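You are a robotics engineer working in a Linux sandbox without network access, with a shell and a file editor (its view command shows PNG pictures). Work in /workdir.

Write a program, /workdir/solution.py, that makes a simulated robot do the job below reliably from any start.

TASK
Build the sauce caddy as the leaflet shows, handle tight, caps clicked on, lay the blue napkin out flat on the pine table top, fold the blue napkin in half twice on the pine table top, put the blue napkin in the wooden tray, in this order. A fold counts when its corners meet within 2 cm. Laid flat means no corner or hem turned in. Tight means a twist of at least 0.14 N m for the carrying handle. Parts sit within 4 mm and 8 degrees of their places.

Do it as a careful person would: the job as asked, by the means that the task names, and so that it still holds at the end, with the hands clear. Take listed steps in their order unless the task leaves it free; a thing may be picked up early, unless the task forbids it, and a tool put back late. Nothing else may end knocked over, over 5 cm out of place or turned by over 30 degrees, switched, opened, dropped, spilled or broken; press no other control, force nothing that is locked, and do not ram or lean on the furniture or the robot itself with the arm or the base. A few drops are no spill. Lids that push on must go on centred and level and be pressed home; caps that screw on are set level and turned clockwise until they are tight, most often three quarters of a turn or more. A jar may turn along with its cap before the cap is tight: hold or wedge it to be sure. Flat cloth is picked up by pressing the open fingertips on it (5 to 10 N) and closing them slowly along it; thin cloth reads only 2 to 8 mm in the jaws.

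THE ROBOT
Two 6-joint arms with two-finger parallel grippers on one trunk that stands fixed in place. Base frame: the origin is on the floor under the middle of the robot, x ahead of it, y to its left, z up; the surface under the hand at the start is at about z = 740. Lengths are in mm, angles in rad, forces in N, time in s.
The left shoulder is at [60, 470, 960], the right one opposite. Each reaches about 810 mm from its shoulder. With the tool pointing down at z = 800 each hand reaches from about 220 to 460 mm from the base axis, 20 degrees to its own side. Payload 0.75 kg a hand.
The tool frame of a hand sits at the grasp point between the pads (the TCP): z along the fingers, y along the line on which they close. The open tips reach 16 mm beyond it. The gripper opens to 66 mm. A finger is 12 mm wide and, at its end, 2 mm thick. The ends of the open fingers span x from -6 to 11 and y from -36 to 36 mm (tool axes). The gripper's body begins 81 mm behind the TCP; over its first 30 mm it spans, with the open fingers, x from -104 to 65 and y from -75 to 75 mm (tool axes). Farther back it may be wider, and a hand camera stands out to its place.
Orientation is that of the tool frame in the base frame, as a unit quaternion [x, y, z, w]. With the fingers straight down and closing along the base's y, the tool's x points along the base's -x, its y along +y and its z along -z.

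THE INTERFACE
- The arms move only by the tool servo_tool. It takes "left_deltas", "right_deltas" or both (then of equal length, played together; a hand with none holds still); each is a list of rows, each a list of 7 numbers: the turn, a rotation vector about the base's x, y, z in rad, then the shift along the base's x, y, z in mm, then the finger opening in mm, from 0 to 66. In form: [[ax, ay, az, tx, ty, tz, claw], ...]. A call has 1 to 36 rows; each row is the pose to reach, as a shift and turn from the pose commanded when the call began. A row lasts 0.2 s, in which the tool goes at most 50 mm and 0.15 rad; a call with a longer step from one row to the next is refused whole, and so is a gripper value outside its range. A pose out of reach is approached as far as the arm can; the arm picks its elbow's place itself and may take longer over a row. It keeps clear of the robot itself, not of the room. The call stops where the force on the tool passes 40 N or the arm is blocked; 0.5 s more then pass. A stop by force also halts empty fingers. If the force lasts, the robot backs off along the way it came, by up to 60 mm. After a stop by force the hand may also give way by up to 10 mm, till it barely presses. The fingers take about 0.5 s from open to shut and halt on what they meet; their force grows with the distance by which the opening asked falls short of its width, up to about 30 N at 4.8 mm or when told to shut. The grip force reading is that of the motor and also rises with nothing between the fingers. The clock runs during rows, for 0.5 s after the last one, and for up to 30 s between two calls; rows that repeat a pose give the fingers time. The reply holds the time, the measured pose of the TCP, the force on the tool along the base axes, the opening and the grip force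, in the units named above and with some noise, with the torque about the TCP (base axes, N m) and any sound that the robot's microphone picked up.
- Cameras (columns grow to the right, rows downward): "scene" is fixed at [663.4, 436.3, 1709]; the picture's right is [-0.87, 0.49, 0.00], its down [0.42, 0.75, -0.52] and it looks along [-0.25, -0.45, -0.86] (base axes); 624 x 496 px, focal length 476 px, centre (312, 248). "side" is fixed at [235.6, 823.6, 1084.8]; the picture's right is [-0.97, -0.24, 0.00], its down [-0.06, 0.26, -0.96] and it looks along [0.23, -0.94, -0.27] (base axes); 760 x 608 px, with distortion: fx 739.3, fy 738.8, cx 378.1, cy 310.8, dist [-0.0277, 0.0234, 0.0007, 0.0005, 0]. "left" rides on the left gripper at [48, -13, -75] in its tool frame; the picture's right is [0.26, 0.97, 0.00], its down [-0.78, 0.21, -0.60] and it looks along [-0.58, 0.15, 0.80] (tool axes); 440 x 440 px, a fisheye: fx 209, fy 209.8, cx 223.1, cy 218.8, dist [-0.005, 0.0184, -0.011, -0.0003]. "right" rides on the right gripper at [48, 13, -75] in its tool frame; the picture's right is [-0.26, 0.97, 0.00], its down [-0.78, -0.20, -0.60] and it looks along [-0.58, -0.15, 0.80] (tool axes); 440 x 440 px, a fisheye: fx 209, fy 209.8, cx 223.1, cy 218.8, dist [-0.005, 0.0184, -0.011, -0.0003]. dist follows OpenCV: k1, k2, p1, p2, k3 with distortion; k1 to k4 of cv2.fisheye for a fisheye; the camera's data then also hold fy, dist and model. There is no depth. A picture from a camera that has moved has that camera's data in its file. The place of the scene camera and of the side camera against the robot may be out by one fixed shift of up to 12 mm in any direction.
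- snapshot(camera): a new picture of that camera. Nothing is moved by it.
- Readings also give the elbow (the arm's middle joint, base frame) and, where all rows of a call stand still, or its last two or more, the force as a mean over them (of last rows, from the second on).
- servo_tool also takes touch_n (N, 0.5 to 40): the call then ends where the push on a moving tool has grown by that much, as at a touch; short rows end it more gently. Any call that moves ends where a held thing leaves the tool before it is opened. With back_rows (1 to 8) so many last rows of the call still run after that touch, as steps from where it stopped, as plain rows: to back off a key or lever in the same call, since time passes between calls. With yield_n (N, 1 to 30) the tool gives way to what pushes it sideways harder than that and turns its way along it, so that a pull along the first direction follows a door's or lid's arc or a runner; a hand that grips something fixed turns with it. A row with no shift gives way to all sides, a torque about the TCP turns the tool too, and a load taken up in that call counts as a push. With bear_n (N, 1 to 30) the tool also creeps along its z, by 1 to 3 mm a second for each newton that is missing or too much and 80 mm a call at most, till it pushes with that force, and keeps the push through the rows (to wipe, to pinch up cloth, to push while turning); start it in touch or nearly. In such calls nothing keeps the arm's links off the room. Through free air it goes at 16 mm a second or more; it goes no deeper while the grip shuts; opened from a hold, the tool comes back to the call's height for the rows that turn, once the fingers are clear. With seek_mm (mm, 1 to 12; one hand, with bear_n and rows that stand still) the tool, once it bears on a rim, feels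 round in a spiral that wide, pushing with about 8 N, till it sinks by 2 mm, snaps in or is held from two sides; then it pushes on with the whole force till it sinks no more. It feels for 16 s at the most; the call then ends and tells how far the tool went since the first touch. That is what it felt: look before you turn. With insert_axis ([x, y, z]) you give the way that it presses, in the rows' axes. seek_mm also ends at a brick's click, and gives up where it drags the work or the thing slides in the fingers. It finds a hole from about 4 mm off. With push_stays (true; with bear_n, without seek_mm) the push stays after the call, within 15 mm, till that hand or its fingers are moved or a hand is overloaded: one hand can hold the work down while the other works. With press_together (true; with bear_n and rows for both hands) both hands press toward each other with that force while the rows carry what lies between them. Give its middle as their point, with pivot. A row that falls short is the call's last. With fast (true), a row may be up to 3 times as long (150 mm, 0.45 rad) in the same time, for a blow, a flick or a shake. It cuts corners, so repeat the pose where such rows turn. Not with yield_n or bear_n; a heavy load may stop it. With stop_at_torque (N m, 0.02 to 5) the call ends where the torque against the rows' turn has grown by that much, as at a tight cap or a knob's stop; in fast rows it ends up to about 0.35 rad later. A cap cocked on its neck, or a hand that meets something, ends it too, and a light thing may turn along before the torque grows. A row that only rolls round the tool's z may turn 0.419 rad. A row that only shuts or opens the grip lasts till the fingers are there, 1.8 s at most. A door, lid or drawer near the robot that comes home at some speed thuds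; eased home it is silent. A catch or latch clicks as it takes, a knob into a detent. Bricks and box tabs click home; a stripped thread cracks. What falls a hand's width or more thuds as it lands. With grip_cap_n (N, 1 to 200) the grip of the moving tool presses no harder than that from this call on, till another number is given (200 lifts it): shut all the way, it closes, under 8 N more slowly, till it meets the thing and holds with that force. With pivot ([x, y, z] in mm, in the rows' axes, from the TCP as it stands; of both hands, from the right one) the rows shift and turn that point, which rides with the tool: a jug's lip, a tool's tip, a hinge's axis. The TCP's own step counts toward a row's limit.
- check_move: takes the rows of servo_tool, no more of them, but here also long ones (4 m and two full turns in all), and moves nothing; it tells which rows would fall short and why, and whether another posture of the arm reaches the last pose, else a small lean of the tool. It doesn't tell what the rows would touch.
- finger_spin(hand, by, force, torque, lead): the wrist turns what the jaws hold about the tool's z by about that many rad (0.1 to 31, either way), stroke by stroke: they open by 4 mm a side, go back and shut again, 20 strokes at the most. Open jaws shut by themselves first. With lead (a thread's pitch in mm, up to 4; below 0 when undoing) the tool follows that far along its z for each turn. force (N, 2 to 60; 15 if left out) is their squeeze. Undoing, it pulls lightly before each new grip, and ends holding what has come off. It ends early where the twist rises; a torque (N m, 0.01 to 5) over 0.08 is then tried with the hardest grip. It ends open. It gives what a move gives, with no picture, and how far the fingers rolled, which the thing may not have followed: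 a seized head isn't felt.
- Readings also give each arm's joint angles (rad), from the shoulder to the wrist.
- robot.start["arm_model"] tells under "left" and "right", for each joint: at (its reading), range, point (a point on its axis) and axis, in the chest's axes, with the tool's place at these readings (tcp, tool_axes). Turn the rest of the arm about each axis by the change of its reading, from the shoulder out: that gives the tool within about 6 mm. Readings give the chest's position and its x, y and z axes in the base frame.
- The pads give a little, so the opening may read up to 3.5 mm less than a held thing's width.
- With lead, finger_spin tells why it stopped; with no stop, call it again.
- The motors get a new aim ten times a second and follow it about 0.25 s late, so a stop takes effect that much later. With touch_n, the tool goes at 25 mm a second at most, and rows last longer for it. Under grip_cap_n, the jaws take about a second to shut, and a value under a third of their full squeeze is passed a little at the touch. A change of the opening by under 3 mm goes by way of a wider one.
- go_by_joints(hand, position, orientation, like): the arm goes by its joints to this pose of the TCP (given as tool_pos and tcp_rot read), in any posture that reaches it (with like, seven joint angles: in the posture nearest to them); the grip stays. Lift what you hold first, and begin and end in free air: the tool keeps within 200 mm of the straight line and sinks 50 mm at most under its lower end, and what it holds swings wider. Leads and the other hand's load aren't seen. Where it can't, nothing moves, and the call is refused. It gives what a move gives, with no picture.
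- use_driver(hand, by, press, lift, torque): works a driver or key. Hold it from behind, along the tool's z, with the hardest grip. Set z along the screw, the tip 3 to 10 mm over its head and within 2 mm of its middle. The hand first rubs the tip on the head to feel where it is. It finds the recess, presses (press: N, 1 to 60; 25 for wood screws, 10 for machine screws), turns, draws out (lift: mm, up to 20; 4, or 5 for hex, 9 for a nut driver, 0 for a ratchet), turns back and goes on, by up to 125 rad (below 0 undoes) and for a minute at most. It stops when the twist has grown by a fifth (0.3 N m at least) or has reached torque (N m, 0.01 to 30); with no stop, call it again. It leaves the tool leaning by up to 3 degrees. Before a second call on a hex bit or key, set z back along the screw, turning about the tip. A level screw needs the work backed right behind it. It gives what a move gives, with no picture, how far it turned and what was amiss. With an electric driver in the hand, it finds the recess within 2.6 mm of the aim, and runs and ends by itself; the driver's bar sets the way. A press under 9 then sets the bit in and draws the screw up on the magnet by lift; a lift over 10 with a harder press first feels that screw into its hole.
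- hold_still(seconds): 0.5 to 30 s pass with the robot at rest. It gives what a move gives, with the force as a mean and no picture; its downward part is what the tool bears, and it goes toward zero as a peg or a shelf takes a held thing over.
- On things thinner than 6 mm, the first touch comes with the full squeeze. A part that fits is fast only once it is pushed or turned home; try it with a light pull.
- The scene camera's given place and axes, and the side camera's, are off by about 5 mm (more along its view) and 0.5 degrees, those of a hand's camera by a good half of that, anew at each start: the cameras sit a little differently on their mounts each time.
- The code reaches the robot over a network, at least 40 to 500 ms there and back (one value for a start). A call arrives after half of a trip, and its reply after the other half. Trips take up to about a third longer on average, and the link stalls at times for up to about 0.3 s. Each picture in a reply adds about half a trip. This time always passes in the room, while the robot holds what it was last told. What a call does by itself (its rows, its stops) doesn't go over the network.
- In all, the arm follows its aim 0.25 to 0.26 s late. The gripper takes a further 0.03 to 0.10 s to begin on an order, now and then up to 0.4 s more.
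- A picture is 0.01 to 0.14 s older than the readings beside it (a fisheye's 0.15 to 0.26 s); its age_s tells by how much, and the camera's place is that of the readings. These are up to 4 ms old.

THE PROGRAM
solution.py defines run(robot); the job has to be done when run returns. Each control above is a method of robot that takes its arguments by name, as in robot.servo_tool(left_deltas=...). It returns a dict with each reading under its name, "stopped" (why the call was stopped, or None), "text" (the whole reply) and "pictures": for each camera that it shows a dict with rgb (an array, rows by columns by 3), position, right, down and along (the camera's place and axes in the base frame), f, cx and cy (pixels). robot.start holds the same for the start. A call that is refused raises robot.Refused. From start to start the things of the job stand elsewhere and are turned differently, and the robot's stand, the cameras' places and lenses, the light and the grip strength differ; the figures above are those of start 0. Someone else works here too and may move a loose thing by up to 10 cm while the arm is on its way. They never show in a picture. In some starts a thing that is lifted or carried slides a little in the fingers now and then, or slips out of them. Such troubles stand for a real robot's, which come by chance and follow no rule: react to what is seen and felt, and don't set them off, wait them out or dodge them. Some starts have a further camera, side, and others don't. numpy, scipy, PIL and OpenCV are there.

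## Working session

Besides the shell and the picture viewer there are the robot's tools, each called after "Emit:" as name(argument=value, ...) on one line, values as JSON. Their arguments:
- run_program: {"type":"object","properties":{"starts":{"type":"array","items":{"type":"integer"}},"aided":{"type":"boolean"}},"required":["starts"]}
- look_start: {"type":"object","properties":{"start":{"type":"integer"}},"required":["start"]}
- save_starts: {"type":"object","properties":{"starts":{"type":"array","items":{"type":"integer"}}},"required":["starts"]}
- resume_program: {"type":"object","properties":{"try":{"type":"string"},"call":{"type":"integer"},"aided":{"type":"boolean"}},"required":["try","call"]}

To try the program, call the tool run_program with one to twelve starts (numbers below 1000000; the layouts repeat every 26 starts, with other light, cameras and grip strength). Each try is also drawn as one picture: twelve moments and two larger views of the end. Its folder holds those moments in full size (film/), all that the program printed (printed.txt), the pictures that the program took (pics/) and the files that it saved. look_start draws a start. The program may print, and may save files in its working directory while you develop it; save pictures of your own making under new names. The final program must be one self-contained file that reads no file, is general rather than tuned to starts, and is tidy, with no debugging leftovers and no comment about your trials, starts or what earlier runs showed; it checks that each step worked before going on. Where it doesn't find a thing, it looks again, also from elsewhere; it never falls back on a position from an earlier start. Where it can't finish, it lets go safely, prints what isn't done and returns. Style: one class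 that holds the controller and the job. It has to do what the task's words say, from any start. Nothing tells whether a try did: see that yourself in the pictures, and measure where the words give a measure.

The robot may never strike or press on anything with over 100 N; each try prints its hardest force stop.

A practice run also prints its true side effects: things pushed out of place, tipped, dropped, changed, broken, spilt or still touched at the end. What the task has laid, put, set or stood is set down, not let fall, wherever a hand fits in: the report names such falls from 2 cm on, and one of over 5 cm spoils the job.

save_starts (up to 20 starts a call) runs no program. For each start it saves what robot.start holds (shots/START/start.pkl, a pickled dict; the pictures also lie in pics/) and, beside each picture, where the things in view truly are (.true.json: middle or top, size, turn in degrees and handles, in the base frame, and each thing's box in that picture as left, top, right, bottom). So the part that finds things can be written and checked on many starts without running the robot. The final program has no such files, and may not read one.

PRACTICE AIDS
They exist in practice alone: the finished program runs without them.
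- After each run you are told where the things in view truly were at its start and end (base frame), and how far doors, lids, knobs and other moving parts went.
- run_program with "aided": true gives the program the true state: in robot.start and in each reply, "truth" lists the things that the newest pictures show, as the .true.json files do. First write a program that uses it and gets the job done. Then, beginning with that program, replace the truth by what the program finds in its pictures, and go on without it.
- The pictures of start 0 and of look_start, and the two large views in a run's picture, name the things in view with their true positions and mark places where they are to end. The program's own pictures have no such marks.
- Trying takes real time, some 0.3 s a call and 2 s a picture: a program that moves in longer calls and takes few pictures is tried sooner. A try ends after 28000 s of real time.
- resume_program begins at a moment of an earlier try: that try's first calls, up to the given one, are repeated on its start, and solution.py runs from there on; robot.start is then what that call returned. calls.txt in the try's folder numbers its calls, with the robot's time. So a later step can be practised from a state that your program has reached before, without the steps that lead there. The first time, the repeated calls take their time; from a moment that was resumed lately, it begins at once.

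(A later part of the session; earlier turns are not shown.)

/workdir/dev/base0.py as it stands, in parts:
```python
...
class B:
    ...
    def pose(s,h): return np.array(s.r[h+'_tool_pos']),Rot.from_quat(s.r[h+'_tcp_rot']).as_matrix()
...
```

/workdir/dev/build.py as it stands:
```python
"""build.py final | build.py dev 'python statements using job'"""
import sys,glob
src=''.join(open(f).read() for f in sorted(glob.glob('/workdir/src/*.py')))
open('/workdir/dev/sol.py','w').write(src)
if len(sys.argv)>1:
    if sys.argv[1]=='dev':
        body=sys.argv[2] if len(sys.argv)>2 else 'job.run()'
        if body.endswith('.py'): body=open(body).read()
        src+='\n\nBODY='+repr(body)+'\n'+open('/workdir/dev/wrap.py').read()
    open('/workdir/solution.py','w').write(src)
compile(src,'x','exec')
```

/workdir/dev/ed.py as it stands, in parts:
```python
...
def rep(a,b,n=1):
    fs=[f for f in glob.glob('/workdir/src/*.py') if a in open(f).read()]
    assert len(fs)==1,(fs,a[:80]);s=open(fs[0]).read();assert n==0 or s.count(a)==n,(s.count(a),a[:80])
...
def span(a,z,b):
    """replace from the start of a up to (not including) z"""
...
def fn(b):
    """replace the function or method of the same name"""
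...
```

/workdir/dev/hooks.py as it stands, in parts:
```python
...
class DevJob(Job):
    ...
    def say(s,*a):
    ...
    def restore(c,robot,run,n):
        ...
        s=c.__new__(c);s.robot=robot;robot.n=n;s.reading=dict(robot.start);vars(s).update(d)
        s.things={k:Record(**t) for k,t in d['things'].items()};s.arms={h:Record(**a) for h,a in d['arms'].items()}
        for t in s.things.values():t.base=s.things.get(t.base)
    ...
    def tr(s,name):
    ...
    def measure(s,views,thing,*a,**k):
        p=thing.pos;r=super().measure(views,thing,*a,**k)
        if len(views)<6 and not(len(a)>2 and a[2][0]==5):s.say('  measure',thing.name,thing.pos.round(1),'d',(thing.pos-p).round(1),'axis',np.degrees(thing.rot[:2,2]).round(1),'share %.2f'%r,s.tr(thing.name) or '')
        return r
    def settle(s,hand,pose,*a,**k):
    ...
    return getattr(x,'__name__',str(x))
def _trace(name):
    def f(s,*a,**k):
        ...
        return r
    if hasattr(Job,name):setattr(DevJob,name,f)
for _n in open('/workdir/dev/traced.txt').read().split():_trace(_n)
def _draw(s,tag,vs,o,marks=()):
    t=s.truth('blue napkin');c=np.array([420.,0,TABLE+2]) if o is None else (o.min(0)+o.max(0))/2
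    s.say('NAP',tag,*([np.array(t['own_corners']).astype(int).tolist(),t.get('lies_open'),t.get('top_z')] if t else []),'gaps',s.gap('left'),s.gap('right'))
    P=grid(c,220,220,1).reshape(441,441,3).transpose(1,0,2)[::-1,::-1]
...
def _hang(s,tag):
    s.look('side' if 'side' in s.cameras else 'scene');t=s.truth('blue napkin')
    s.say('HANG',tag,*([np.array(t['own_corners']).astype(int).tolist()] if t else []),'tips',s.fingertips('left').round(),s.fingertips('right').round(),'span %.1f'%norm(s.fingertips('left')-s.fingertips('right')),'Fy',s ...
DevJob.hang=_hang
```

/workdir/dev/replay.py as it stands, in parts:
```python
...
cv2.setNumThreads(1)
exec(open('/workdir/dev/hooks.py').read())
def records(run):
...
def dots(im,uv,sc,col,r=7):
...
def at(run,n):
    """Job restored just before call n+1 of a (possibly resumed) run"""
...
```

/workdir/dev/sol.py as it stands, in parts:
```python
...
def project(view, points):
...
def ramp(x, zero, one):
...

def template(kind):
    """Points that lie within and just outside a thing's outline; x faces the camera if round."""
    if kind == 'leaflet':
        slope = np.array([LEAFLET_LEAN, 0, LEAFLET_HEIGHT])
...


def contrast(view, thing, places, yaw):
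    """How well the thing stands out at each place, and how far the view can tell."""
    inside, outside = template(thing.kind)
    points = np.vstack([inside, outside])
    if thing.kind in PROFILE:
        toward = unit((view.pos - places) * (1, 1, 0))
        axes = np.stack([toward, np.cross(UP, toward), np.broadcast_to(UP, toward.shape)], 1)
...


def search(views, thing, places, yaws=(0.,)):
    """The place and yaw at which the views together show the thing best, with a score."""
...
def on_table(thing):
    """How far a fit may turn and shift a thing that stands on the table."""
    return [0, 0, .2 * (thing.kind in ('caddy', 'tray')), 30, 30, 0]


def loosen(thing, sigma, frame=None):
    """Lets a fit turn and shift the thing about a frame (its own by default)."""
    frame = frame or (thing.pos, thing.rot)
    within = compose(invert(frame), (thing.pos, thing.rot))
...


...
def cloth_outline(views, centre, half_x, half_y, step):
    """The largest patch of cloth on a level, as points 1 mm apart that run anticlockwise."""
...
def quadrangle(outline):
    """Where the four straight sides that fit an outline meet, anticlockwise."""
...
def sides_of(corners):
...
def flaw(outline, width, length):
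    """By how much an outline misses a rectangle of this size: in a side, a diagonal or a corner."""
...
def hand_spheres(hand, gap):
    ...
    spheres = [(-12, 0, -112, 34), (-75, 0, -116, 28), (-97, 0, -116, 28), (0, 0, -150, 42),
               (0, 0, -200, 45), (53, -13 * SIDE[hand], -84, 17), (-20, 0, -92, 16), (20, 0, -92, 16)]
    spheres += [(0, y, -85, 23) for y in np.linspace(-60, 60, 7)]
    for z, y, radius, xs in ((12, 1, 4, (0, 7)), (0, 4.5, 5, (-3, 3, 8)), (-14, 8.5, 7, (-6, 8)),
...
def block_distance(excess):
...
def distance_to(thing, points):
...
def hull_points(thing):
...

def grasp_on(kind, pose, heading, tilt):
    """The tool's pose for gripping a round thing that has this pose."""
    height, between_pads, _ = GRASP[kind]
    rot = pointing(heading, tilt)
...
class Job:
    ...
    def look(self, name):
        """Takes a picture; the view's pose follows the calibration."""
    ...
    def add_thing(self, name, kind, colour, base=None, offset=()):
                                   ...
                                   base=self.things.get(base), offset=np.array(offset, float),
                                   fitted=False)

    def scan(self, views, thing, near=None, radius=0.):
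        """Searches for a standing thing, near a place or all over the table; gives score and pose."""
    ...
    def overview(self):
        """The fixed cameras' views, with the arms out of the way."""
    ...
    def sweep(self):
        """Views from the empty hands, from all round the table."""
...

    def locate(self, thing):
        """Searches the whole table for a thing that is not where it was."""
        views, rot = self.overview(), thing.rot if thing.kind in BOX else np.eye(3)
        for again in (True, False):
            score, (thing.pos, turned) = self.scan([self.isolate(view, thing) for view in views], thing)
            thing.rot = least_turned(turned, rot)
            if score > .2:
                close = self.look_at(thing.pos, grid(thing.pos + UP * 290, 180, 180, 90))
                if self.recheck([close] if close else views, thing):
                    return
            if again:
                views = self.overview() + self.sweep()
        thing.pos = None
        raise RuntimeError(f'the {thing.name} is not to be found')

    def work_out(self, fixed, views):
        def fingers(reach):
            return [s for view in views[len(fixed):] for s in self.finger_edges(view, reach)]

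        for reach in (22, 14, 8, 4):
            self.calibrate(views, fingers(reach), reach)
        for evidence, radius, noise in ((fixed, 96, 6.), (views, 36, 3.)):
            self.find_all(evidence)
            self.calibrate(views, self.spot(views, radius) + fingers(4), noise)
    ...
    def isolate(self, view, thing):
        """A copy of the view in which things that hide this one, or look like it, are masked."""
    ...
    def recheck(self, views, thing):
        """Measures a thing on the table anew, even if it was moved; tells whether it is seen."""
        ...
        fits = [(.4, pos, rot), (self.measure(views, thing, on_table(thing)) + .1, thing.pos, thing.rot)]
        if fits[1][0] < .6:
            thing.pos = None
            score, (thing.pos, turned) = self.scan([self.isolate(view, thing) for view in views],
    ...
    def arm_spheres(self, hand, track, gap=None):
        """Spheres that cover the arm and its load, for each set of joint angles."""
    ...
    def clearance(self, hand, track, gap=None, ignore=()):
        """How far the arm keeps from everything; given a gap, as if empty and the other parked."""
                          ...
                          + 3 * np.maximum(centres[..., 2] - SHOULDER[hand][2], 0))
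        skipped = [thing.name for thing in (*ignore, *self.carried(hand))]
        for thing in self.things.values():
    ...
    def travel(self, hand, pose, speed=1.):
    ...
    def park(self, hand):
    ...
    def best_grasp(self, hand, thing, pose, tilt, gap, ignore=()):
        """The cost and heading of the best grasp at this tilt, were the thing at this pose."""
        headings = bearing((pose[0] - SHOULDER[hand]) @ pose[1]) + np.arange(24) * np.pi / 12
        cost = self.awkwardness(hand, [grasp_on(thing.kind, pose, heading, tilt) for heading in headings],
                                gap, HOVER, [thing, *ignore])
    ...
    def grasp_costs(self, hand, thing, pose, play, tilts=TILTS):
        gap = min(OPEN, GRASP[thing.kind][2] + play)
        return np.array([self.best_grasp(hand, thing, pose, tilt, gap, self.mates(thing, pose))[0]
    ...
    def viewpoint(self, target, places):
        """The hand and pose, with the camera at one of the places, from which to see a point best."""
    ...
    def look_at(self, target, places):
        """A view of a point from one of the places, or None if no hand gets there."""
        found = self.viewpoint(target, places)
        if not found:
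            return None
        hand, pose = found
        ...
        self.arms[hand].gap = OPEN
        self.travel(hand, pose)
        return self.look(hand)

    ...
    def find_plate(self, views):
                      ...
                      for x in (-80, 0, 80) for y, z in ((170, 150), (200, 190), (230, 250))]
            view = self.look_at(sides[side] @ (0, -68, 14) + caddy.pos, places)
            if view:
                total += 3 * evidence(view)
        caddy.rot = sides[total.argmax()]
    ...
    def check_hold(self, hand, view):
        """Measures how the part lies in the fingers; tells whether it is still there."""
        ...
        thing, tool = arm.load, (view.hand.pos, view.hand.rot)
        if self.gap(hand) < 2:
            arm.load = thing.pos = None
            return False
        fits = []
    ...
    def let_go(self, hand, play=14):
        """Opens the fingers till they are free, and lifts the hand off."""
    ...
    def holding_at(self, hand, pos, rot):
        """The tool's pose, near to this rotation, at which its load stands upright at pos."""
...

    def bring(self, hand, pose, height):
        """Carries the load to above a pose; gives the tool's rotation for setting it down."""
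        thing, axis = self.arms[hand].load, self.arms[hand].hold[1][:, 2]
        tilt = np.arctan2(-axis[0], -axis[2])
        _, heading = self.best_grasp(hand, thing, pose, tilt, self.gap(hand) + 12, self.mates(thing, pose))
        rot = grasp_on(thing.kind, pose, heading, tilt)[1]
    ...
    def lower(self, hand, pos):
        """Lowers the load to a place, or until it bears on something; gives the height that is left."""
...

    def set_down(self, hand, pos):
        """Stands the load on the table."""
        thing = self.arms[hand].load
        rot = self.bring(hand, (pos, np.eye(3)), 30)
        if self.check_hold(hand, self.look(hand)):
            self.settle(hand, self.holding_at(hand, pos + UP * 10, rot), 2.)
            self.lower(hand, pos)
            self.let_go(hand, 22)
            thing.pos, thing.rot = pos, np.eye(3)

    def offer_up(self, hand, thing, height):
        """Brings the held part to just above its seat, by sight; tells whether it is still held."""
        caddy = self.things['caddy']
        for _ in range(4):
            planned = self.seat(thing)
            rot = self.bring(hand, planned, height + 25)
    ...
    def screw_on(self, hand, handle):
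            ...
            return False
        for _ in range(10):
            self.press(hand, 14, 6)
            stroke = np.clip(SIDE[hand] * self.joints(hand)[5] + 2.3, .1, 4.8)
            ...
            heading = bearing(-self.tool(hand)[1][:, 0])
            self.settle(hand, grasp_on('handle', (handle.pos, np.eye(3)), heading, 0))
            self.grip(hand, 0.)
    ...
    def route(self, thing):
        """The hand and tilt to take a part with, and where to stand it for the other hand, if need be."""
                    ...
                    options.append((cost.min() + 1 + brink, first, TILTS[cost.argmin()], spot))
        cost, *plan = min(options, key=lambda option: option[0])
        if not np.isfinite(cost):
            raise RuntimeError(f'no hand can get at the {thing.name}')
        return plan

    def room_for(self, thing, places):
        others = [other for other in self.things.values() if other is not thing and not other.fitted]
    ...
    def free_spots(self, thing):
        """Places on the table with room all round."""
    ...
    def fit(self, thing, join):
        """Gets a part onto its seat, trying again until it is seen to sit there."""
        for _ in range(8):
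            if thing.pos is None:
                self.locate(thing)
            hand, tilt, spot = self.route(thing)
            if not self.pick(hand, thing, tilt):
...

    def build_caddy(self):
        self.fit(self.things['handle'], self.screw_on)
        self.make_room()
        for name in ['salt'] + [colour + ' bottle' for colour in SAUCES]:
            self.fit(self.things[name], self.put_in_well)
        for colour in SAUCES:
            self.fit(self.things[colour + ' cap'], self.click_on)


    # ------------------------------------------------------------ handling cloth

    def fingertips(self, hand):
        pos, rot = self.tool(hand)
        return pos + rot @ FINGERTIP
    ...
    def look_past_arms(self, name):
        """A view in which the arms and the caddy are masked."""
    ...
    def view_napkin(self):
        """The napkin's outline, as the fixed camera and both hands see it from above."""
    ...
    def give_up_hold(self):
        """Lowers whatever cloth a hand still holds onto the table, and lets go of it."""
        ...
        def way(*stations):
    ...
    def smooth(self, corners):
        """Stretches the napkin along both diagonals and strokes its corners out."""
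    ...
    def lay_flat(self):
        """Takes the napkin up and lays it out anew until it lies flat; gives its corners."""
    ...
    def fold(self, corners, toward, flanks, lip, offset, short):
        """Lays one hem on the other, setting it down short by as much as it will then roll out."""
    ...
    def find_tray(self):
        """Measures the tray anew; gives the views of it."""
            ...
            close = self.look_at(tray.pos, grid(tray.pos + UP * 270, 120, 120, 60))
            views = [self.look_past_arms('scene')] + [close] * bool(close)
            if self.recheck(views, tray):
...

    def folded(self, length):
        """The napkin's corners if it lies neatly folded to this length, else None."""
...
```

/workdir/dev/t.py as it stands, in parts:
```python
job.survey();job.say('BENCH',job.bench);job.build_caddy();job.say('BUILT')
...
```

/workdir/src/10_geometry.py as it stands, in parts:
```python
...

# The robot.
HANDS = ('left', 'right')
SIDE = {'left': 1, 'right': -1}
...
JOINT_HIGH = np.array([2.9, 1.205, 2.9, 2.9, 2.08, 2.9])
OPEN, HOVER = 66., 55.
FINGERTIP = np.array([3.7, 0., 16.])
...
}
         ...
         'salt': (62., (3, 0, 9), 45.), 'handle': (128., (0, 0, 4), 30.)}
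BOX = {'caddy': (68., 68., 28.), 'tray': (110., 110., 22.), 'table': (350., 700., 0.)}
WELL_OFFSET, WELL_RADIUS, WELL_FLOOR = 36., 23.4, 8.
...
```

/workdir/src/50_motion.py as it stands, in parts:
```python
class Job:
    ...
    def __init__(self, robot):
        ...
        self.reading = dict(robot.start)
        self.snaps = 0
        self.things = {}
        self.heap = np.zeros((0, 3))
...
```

```bash
cd /workdir/dev; cat > e.py <<'E'
from ed import *
rep("BOX = {'caddy'","""# The tilts at which fallen parts come to rest, and where they are gripped then.
FALLS = {'bottle': [1.571], 'cap': [1.571, 2.2], 'salt': [1.571], 'handle': [1.546]}
FALLEN_GRASP = {'bottle': (58., (3, 0, 6), 45.), 'cap': (8., (3, 0, 9), 32.),
                'salt': (56., (3, 0, 6), 45.), 'handle': (75., (3, 0, 7), 12.)}
BOX = {'caddy'""")
rep('''def template(kind):
    """Points that lie within and just outside a thing's outline; x faces the camera if round."""
''','''def resting(thing, place, yaw):
    """The pose of a round thing that stands, or lies fallen, with its foot over a place."""
    lowest = min(z * np.cos(thing.fall) - radius * np.sin(thing.fall) for radius, z in PROFILE[thing.kind])
    return place - UP * lowest, rot_z(yaw) @ rot_y(thing.fall)


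def template(thing):
    """Points within and just outside a thing's outline; x faces the camera if it stands and is round."""
    kind = thing.kind
    if thing.fall:
        radii, heights = np.transpose(PROFILE[kind][4 if kind == 'handle' else 0:])
        along = np.interp((.3, .1, .5, .7, .9), (0, 1), heights[[0, -1]])
        sections = list(zip(np.interp(along, heights, radii), along))
        inside = [(0, y * radius, z) for radius, z in sections for y in (0, -.6, .6)]
        outside = [(0, y * (1.3 * radius + 8), z) for radius, z in sections for y in (-1, 1)]
        outside += [(0, y, z) for y in (-6, 6) for z in (heights[0] - 20, heights[-1] + 12)]
        pos, rot = resting(thing, np.zeros(3), 0)
        return inside @ rot.T + pos, outside @ rot.T + pos
''')
rep("template(thing.kind)","template(thing)",0) if 0 else None
import glob
for f in glob.glob('/workdir/src/*.py'):
    s=open(f).read()
    s=s.replace('template(thing.kind)','template(thing)').replace('GRASP[thing.kind]','grasp_of(thing)').replace('grasp_on(thing.kind,','grasp_on(thing,').replace("grasp_on('handle',","grasp_on(handle,")
    open(f,'w').write(s)
rep('''    if thing.kind in PROFILE:
        toward =''','''    if thing.kind in PROFILE and not thing.fall:
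        toward =''')
rep('''def grasp_on(kind, pose, heading, tilt):''','''def grasp_of(thing):
    return (FALLEN_GRASP if thing.fall else GRASP)[thing.kind]


def grasp_on(thing, pose, heading, tilt):''')
rep("height, between_pads, _ = GRASP[kind]","height, between_pads, _ = grasp_of(thing)")
rep("return [0, 0, .2 * (thing.kind in ('caddy', 'tray')), 30, 30, 0]","return [0, 0, .2 * (thing.kind in ('caddy', 'tray') or thing.fall > 0), 30, 30, 0]")
rep('''about a frame (its own by default)."""
    frame = frame or (thing.pos, thing.rot)''','''about a frame (a level one at its foot by default)."""
    frame = frame or (thing.pos, np.eye(3))''')
rep("fitted=False)","fitted=False, fall=0.)")
rep("headings = bearing((pose[0] - SHOULDER[hand]) @ pose[1]) + np.arange(24) * np.pi / 12",
    "headings = bearing((pose[0] - SHOULDER[hand]) @ pose[1]) * (pose[1][2, 2] > .9) + np.arange(24) * np.pi / 12")
rep('''        skipped = [thing.name''','''        room = np.minimum(room, block_distance(centres[..., ::2] - STAND))
        skipped = [thing.name''')
rep("OPEN, HOVER = 66., 55.","STAND = np.array([130., 860.])  # The x and z of the upper front edge of what the arms stand on.\nOPEN, HOVER = 66., 55.")
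fn('''
    def locate(self, thing):
        """Searches the whole table for a thing that is not where it was."""
        views, rot = self.overview(), thing.rot if thing.kind in BOX else np.eye(3)
        for again in (True, False):
            thing.pos, thing.fall = None, 0.
            score, (thing.pos, turned) = self.scan([self.isolate(view, thing) for view in views], thing)
            thing.rot = least_turned(turned, rot)
            if score > .12:
                close = self.look_at(thing.pos, grid(thing.pos + UP * 290, 180, 180, 90))
                if thing.kind in BOX:
                    if self.recheck(close or views, thing):
                        return
                elif self.examine(close or views, thing, 130) > .25:
                    middle = hull_points(thing).mean(0)
                    close += self.look_at(middle, middle + np.vstack([ring(120, 160, 12), ring(170, 230, 12)]))
                    if self.examine(close or views, thing, 60) > .35:
                        return
            if again:
                views = self.overview() + self.sweep()
        thing.pos = None
        raise RuntimeError(f'the {thing.name} is not to be found')
''')
rep('''    def work_out(self''','''    def examine(self, views, thing, radius):
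        """Finds out whether a part stands or has fallen over, and just where; gives how sure that is."""
        near, thing.pos = at_height(hull_points(thing).mean(0), TABLE), None
        masked, fits = [self.isolate(view, thing) for view in views], []
        for thing.fall, yaw in [(0., 0.), *product(FALLS[thing.kind], np.arange(20) * np.pi / 10)]:
            foot = near - rot_z(yaw)[:, 0] * np.sin(thing.fall) * PROFILE[thing.kind][-1][1] / 2
            score, place, _ = search(masked, thing, grid(foot, radius, radius, 5), [yaw])
            thing.pos, thing.rot = resting(thing, place, yaw)
            share = self.measure(views, thing, on_table(thing), reaches=(12, 7, 4, 2)) if score > 0 else 0
            fits.append((.7 * share + .3 * score + .05 * (not thing.fall), thing.pos, thing.rot, thing.fall))
        sureness, thing.pos, thing.rot, thing.fall = max(fits, key=lambda fit: fit[0])
        return sureness

    def work_out(self''')
rep("        if fits[1][0] < .6:\n","        if fits[1][0] < .6 and not thing.fall:\n")
rep('''        """A view of a point from one of the places, or None if no hand gets there."""
        found = self.viewpoint(target, places)
        if not found:
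            return None''','''        """The views of a point from the best of the places: one, or none if no hand gets there."""
        found = self.viewpoint(target, places)
        if not found:
            return []''')
rep('''        self.travel(hand, pose)
        return self.look(hand)''','''        self.travel(hand, pose)
        return [self.look(hand)]''')
rep('''            view = self.look_at(sides[side] @ (0, -68, 14) + caddy.pos, places)
            if view:
''','''            for view in self.look_at(sides[side] @ (0, -68, 14) + caddy.pos, places):
''')
rep("[self.look_past_arms('scene')] + [close] * bool(close)","[self.look_past_arms('scene')] + close")
rep('''        if self.gap(hand) < 2:
            arm.load = thing.pos = None
            return False''','''        if self.gap(hand) < grasp_of(thing)[2] / 2:
            self.let_go(hand, OPEN)
            thing.pos = None
            return False''')
rep('''        thing, axis = self.arms[hand].load, self.arms[hand].hold[1][:, 2]
        tilt = np.arctan2(-axis[0], -axis[2])
''','''        thing, tilt = self.arms[hand].load, self.held_tilt(hand)
''')
rep('''    def bring(self, hand''','''    def held_tilt(self, hand):
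        axis = self.arms[hand].hold[1][:, 2]
        return np.arctan2(-axis[0], -axis[2])

    def bring(self, hand''')
fn('''
    def set_down(self, hand, pos):
        """Stands the load on the table; a cap may be set on its rim, and then rights itself."""
        arm, thing, tilt = self.arms[hand], self.arms[hand].load, self.held_tilt(hand)
        if thing.kind == 'cap' and thing.fall:
            spare, pads = tilt - np.clip(tilt, *CAP_TILTS), np.array(grasp_of(thing)[1])
            arm.hold = compose((pads - rot_y(-spare) @ pads, rot_y(-spare)), arm.hold)
            pos = pos + UP * 9 * np.sin(min(abs(spare) * 1.5, 1.5))
        rot = self.bring(hand, (pos, np.eye(3)), 30)
        if self.check_hold(hand, self.look(hand)):
            self.settle(hand, self.holding_at(hand, pos + UP * 10, rot), 2.)
            self.lower(hand, pos)
            self.let_go(hand, 50 if thing.fall else 22)
            thing.pos, thing.rot, thing.fall = None if thing.fall else pos, np.eye(3), 0.
''')
rep("BOX = {'caddy'","CAP_TILTS = (-.6, .85)  # The tool's tilts at which it can set a cap on the table.\nBOX = {'caddy'")
rep('''    def room_for(self''','''    def way_up(self, thing):
        """The hand and tilt to take a fallen part with, and where to stand it up."""
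        tilts = np.outer((1, -1), thing.fall - np.arange(-.6, 1.01, .1)).ravel()
        standing = tilts.clip(*CAP_TILTS) if thing.kind == 'cap' else tilts
        options, spots = [], self.free_spots(thing)
        for hand in HANDS:
            here = self.grasp_costs(hand, thing, (thing.pos, thing.rot), 22, tilts)
            best = np.argsort(here + 8 * ramp(abs(tilts - standing), .6, 1.4))[:6]
            for spot in spots[np.argsort(abs(norm(spots - SHOULDER[hand]) - 500)
                                         + norm(spots - thing.pos) / 4 + abs(spots[:, 0] - 450) / 2)[:24:2]]:
                cost = (here[best] + 8 * ramp(abs(tilts - standing)[best], .6, 1.4)
                        + self.grasp_costs(hand, thing, (spot, np.eye(3)), 22, standing[best]))
                options.append((cost.min(), hand, tilts[best[cost.argmin()]], spot))
        return self.cheapest(options, thing)

    @staticmethod
    def cheapest(options, thing):
        cost, *plan = min(options, key=lambda option: option[0])
        if not np.isfinite(cost):
            raise RuntimeError(f'no hand can get at the {thing.name}')
        return plan

    def room_for(self''')
rep('''        cost, *plan = min(options, key=lambda option: option[0])
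        if not np.isfinite(cost):
            raise RuntimeError(f'no hand can get at the {thing.name}')
        return plan

    def way_up''','''        return self.cheapest(options, thing)

    def way_up''')
rep("hand, tilt, spot = self.route(thing)","hand, tilt, spot = self.way_up(thing) if thing.fall else self.route(thing)")
rep("        for _ in range(8):\n            if thing.pos is None:","        for _ in range(10):\n            if thing.pos is None:")
rep('''            here = self.grasp_costs(hand, thing, (thing.pos, thing.rot), 22, tilts)
            best = np.argsort(here + 8 * ramp(abs(tilts - standing), .6, 1.4))[:6]''','''            here = (self.grasp_costs(hand, thing, (thing.pos, thing.rot), 22, tilts)
                    + 8 * ramp(abs(tilts - standing), .6, 1.4))
            best = np.argsort(here)[:6]''')
rep('''                cost = (here[best] + 8 * ramp(abs(tilts - standing)[best], .6, 1.4)
                        + self.grasp_costs(hand, thing, (spot, np.eye(3)), 22, standing[best]))''','''                cost = here[best] + self.grasp_costs(hand, thing, (spot, np.eye(3)), 22, standing[best])''')
E
python3 e.py; python3 build.py; echo "route way_up examine pick set_down look_at fit lower locate seated pinch spread trail hover fold take_by_tip give_up_hold make_room" > traced.txt
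sed -i "s/if len(views)<6 and not(len(a)>2 and a\[2\]\[0\]==5)/if len(views)<6 and k.get('reaches')!=(12,7,4,2) and not(len(a)>2 and a[2][0]==5)/" hooks.py
sed -i "s/s.things={k:Record(\*\*t) for/s.things={k:Record(**{'fall':0.,**t}) for/" hooks.py
cat > a.py <<'E'
from replay import *
for run,n,nm,h in (('050_start4',151,'green bottle','right'),('050_start8',268,'red cap','left')):
    j=at(run,n);t=j.things[nm];v=j.look(h);t0=time.time()
    j.examine([v],t,130);print(t.pos,t.rot[:,2],t.fall,hull_points(t).mean(0),j.tr(nm),time.time()-t0)
    j.way_up(t);print(time.time()-t0)
E
python3 a.py
```

```text
[324.25 244.82 762.51] [-0.91 -0.4  -0.  ] 1.571 [271.57 221.56 762.5 ] [T [276.0, 224.0] z[731.0, 794.0] tilt 90 yaw -66.0] 0.4529709815979004Traceback (most recent call last):
  File "/workdir/dev/a.py", line 5, in <module>
    j.way_up(t);print(time.time()-t0)
    ~~~~~~~~^^^
  File "<string>", line 58, in f
  File "/workdir/dev/sol.py", line 1648, in way_up
    return self.cheapest(options, thing)
           ~~~~~~~~~~~~~^^^^^^^^^^^^^^^^
  File "/workdir/dev/sol.py", line 1654, in cheapest
    raise RuntimeError(f'no hand can get at the {thing.name}')
RuntimeError: no hand can get at the green bottle
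```

```bash
cd /workdir/dev; cat > a.py <<'E'
from replay import *
j=at('050_start4',151);t=j.things['green bottle'];v=j.look('right');j.examine([v],t,130)
for n,o in j.things.items():print(n,o.pos)
for tilt in (1.57,1.37,1.17,.97,.77):
  p=grasp_on(t,(t.pos,t.rot),0,tilt);q=j.joints_for('left',p);c,r=j.arm_spheres('left',[q],66)
  print(tilt,p[1][:,2],q,j.clearance('left',[q],66,[t]),{n:round((distance_to(o,c)-r).min()) for n,o in j.things.items() if (distance_to(o,c)-r).min()<20})
E
python3 a.py | cat
```

```text
152 t357 > examine ((right),green bottle,130)
152 t357 = examine 0.81 gaps 0.0 66.2
table [544.06 -52.69 740.  ]
leaflet [639. -53. 740.]
tray [ 438.93 -371.89  740.  ]
caddy [364.96 433.74 740.  ]
handle [364.96 433.74 768.  ]
salt [392.36 390.83 748.  ]
green bottle [324.25 244.82 762.51]
green cap [595.23 238.74 740.  ]
yellow bottle [288.23 156.12 740.  ]
yellow cap [392.59  84.68 740.  ]
red bottle [311.38  67.11 740.  ]
red cap [732.78 298.83 740.  ]
1.57 [ 0.  0. -1.] [ 0.87  0.35  2.22  0.02  0.57 -1.8 ] [-14.51] {'green bottle': 8, 'yellow bottle': -15}
1.37 [ 0.18  0.08 -0.98] [ 1.    0.35  2.25 -0.37  0.55 -1.35] [-12.99] {'green bottle': 8, 'yellow bottle': -13}
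1.17 [ 0.36  0.16 -0.92] [ 1.12  0.38  2.27 -0.71  0.62 -0.92] [-14.59] {'green bottle': 8, 'yellow bottle': -14}
0.97 [ 0.52  0.23 -0.82] [ 1.24  0.45  2.26 -0.94  0.75 -0.62] [-25.37] {'green bottle': 8, 'yellow bottle': -17}
0.77 [ 0.66  0.29 -0.7 ] [ 1.33  0.55  2.23 -1.06  0.92 -0.42] [-30.62] {'green bottle': 8, 'yellow bottle': -12}
```

```bash
cd /workdir/dev; cat > a.py <<'E'
from replay import *
ims=[]
for run,n in (('050_start0',315),('050_start0',354),('050_start0',395)):
    j=at(run,n);v=j.look('side');sc=2
    im=cv2.resize((255*(v.smooth[...,::-1]/255)**.5).astype(np.uint8),None,fx=sc,fy=sc,interpolation=cv2.INTER_CUBIC)
    p,R=j.tool('left')
    for z,col in ((-62,(0,0,255)),(-81,(0,255,0))):
        dots(im,project(v,np.linspace((0,-75,z),(0,75,z),30)@R.T+p),sc,col)
    u=project(v,p-R[:,2]*60)*sc;ims.append(cv2.getRectSubPix(im,(420,420),tuple(u)))
cv2.imwrite('/workdir/v/a.png',np.hstack(ims))
E
python3 a.py
```

```text
(no output)
```

View /workdir/v/a.png

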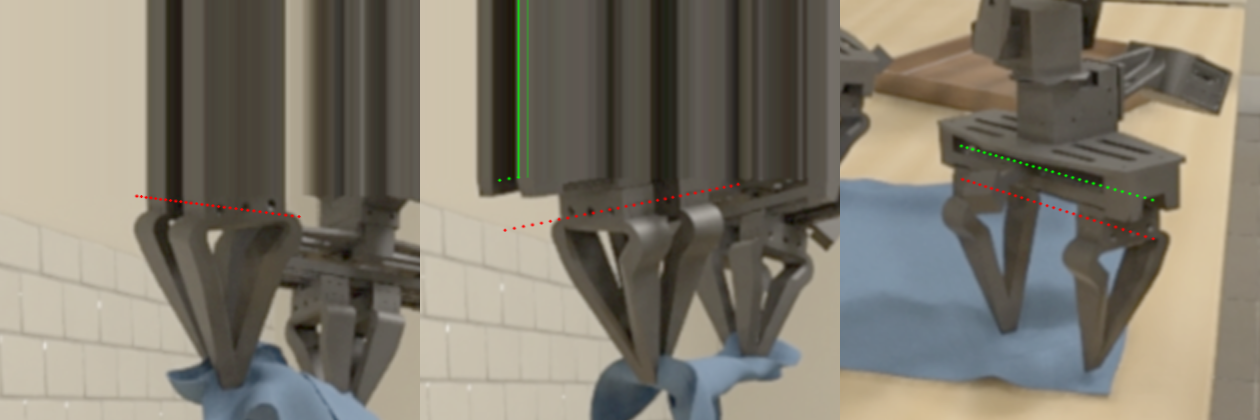

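```bash
cd /workdir/dev; cat > e.py <<'E'
from ed import *
rep("(-20, 0, -92, 16), (20, 0, -92, 16)]\n    spheres += [(0, y, -85, 23) for y in np.linspace(-60, 60, 7)]","(20, 0, -92, 16)]\n    spheres += [(x, y * half, -90, 19) for x, half in ((0, 62), (-22, 40)) for y in np.linspace(-1, 1, 7)]")
fn('''
    def build_caddy(self):
        """Fits the parts in the leaflet's three steps; one that gives trouble is tried again later."""
        for kinds, join in ((['handle'], self.screw_on), (['salt', 'bottle'], self.put_in_well),
                            (['cap'], self.click_on)):
            parts = [thing for thing in self.things.values() if thing.kind in kinds]
            for _ in range(2):
                parts = [part for part in parts if part.fitted or not self.attempt(self.fit, part, join)]
            if parts:
                raise RuntimeError('not fitted: ' + ', '.join(part.name for part in parts))
            if 'handle' in kinds:
                self.attempt(self.make_room)
''')
span("    def folded(self, length):",None,'''    def fold_across(self, corners):
        """Folds the far hem onto the near one, with both hands."""
        self.fold(corners, -FAR, {'left': LEFT, 'right': -LEFT}, 26, 40, 14)

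    def fold_along(self, corners):
        """Folds the right end onto the left one."""
        self.fold(corners, LEFT, {'right' if self.napkin[1] < 60 else 'left': -FAR}, 32, 50, 12)

    def view_in_tray(self):
        """The napkin's outline if it lies wholly in the tray, else None."""
        view, tray = self.find_tray()[-1], self.things['tray']
        outline = cloth_outline([view], tray.pos + UP * 10, 250, 250, 2)
        self.draw('tray', [view], outline)
        if outline is None or abs((outline - tray.pos) @ tray.rot).max() > BOX['tray'][0] - 4:
            return None
        return outline

    def put_napkin_away(self):
        """Goes from step to step as each is seen to have worked, and back if the napkin is upset."""
        steps = [(self.fold_across, FLAT), (self.fold_along, HALVED), (self.draw_into_tray, HALVED)]
        self.heap = np.zeros((0, 3))
        for _ in range(5):
            self.steps_done = 1
            corners, size = self.lay_flat(), (FLAT, FLAT)
            self.steps_done = 2
            for _ in range(8):
                step, length = steps[self.steps_done - 2]
                self.say('STEP', step.__name__)
                step(corners)
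                self.give_up_hold()
                stowed = self.view_in_tray() if step == self.draw_into_tray else None
                outline = self.view_napkin() if stowed is None else stowed
                corners = quadrangle(outline)
                self.say('FLAW', flaw(outline, HALVED, length), sides_of(corners).round())
                if flaw(outline, HALVED, length) < 40 and (step != self.draw_into_tray or stowed is not None):
                    self.steps_done, size = self.steps_done + 1, (HALVED, length)
                elif flaw(outline, *size) > 13:
                    break
                if self.steps_done == len(STEPS):
                    return
        raise RuntimeError('the napkin would not stay neatly folded')

    # ------------------------------------------------------------ the job

    def free_hands(self):
        """Sets down whatever the hands hold, and takes them out of the way."""
        for hand, arm in self.arms.items():
            if arm.load is not None and arm.load.kind == 'caddy':
                self.lower(hand, at_height(arm.load.pos, TABLE))
                self.let_go(hand)
            elif arm.load is not None:
                spots = self.free_spots(arm.load)
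                self.set_down(hand, spots[(norm(spots - arm.load.pos) + norm(spots - SHOULDER[hand]).clip(450)).argmin()])
        self.give_up_hold()
        for hand in HANDS:
            self.park(hand)

    def attempt(self, step, *arguments):
        """Tells whether a step could be done; if not, says why and frees the hands."""
        try:
            step(*arguments)
            return True
        except (RuntimeError, self.robot.Refused) as trouble:
            print(f'Trouble: {trouble}.')
        if step != self.free_hands:
            self.attempt(self.free_hands)
        return False

    def run(self):
        if self.attempt(self.survey) and self.attempt(self.build_caddy):
            self.say('BUILT')
            self.steps_done = 1
            for step in (self.free_hands, self.put_napkin_away, self.free_hands):
                self.attempt(step)
        print('Not done: ' + '; '.join(STEPS[self.steps_done:]) if STEPS[self.steps_done:] else 'All done.')
''')
rep("# The robot.\n","""STEPS = ('build the sauce caddy', 'lay the napkin flat', 'fold it in half', 'fold it in half again',
         'put it in the tray')

# The robot.
""")
rep("        self.snaps = 0\n","        self.snaps = self.steps_done = 0\n")
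E
python3 e.py; python3 - <<'E'
s=open('/workdir/dev/hooks.py').read()
s=s.replace("t.get('lies_open'),t.get('top_z')] if t else []),'gaps',s.gap('left'),s.gap('right'))","'open',round(100*t.get('lies_open',0)),t.get('top_z'),pairs(t)] if t else []))")
s=s.replace("def _draw(","def pairs(t):\n    C=np.array(t['own_corners']);return [(f'{a}{b}',int(round(norm(C[a]-C[b])))) for a in range(4) for b in range(a) if norm(C[a]-C[b])<70]\ndef _draw(")
s=s.replace("[np.array(t['own_corners']).astype(int).tolist()] if t else []),'tips'","[np.array(t['own_corners']).astype(int).tolist(),pairs(t)] if t else []),'tips'")
open('/workdir/dev/hooks.py','w').write(s)
E
sed -i "s/def _trace(name):/def _trace(name):\n    import functools/; s/setattr(DevJob,name,f)/setattr(DevJob,name,functools.wraps(getattr(Job,name))(f))/" hooks.py
echo "route way_up examine pick set_down look_at fit lower locate seated pinch spread trail hover fold take_by_tip give_up_hold make_room free_hands" > traced.txt
echo 'job.run()' > t.py; python3 build.py dev t.py; cat > a.py <<'E'
from replay import *
for run,n,nm,h in (('050_start4',151,'green bottle','right'),('050_start8',268,'red cap','left')):
    j=at(run,n);t=j.things[nm];v=j.look(h);t0=time.time()
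    j.examine([v],t,130);print(t.pos,t.rot[:,2],t.fall,hull_points(t).mean(0),j.tr(nm),time.time()-t0)
    try:j.way_up(t);print(time.time()-t0)
    except RuntimeError as e:print(e)
h='left';tilt=1.5
j.arms[h].hold=compose(invert(grasp_on(t,(t.pos,t.rot),0,tilt)),(t.pos,t.rot));print(j.held_tilt(h))
spare, pads = tilt - np.clip(tilt, *CAP_TILTS), np.array(grasp_of(t)[1]);a=j.arms[h]
a.hold = compose((pads - rot_y(-spare) @ pads, rot_y(-spare)), a.hold);print(j.held_tilt(h),a.hold[0]+a.hold[1][:,2]*8)
E
python3 a.py
```

```text
[324.25 244.82 762.51] [-0.91 -0.4  -0.  ] 1.571 [271.57 221.56 762.5 ] [T [276.0, 224.0] z[731.0, 794.0] tilt 90 yaw -66.0] 0.48951077461242676
no hand can get at the green bottle
[559.51 247.15 761.01] [ 0.75 -0.29 -0.59] 2.2 [571.01 242.72 752.04] [T [568.0, 242.0] z[726.0, 777.0] tilt 126 yaw -51.0] 0.7684845924377441
2.956223964691162
1.5
0.8500000000000001 [3. 0. 9.]
```

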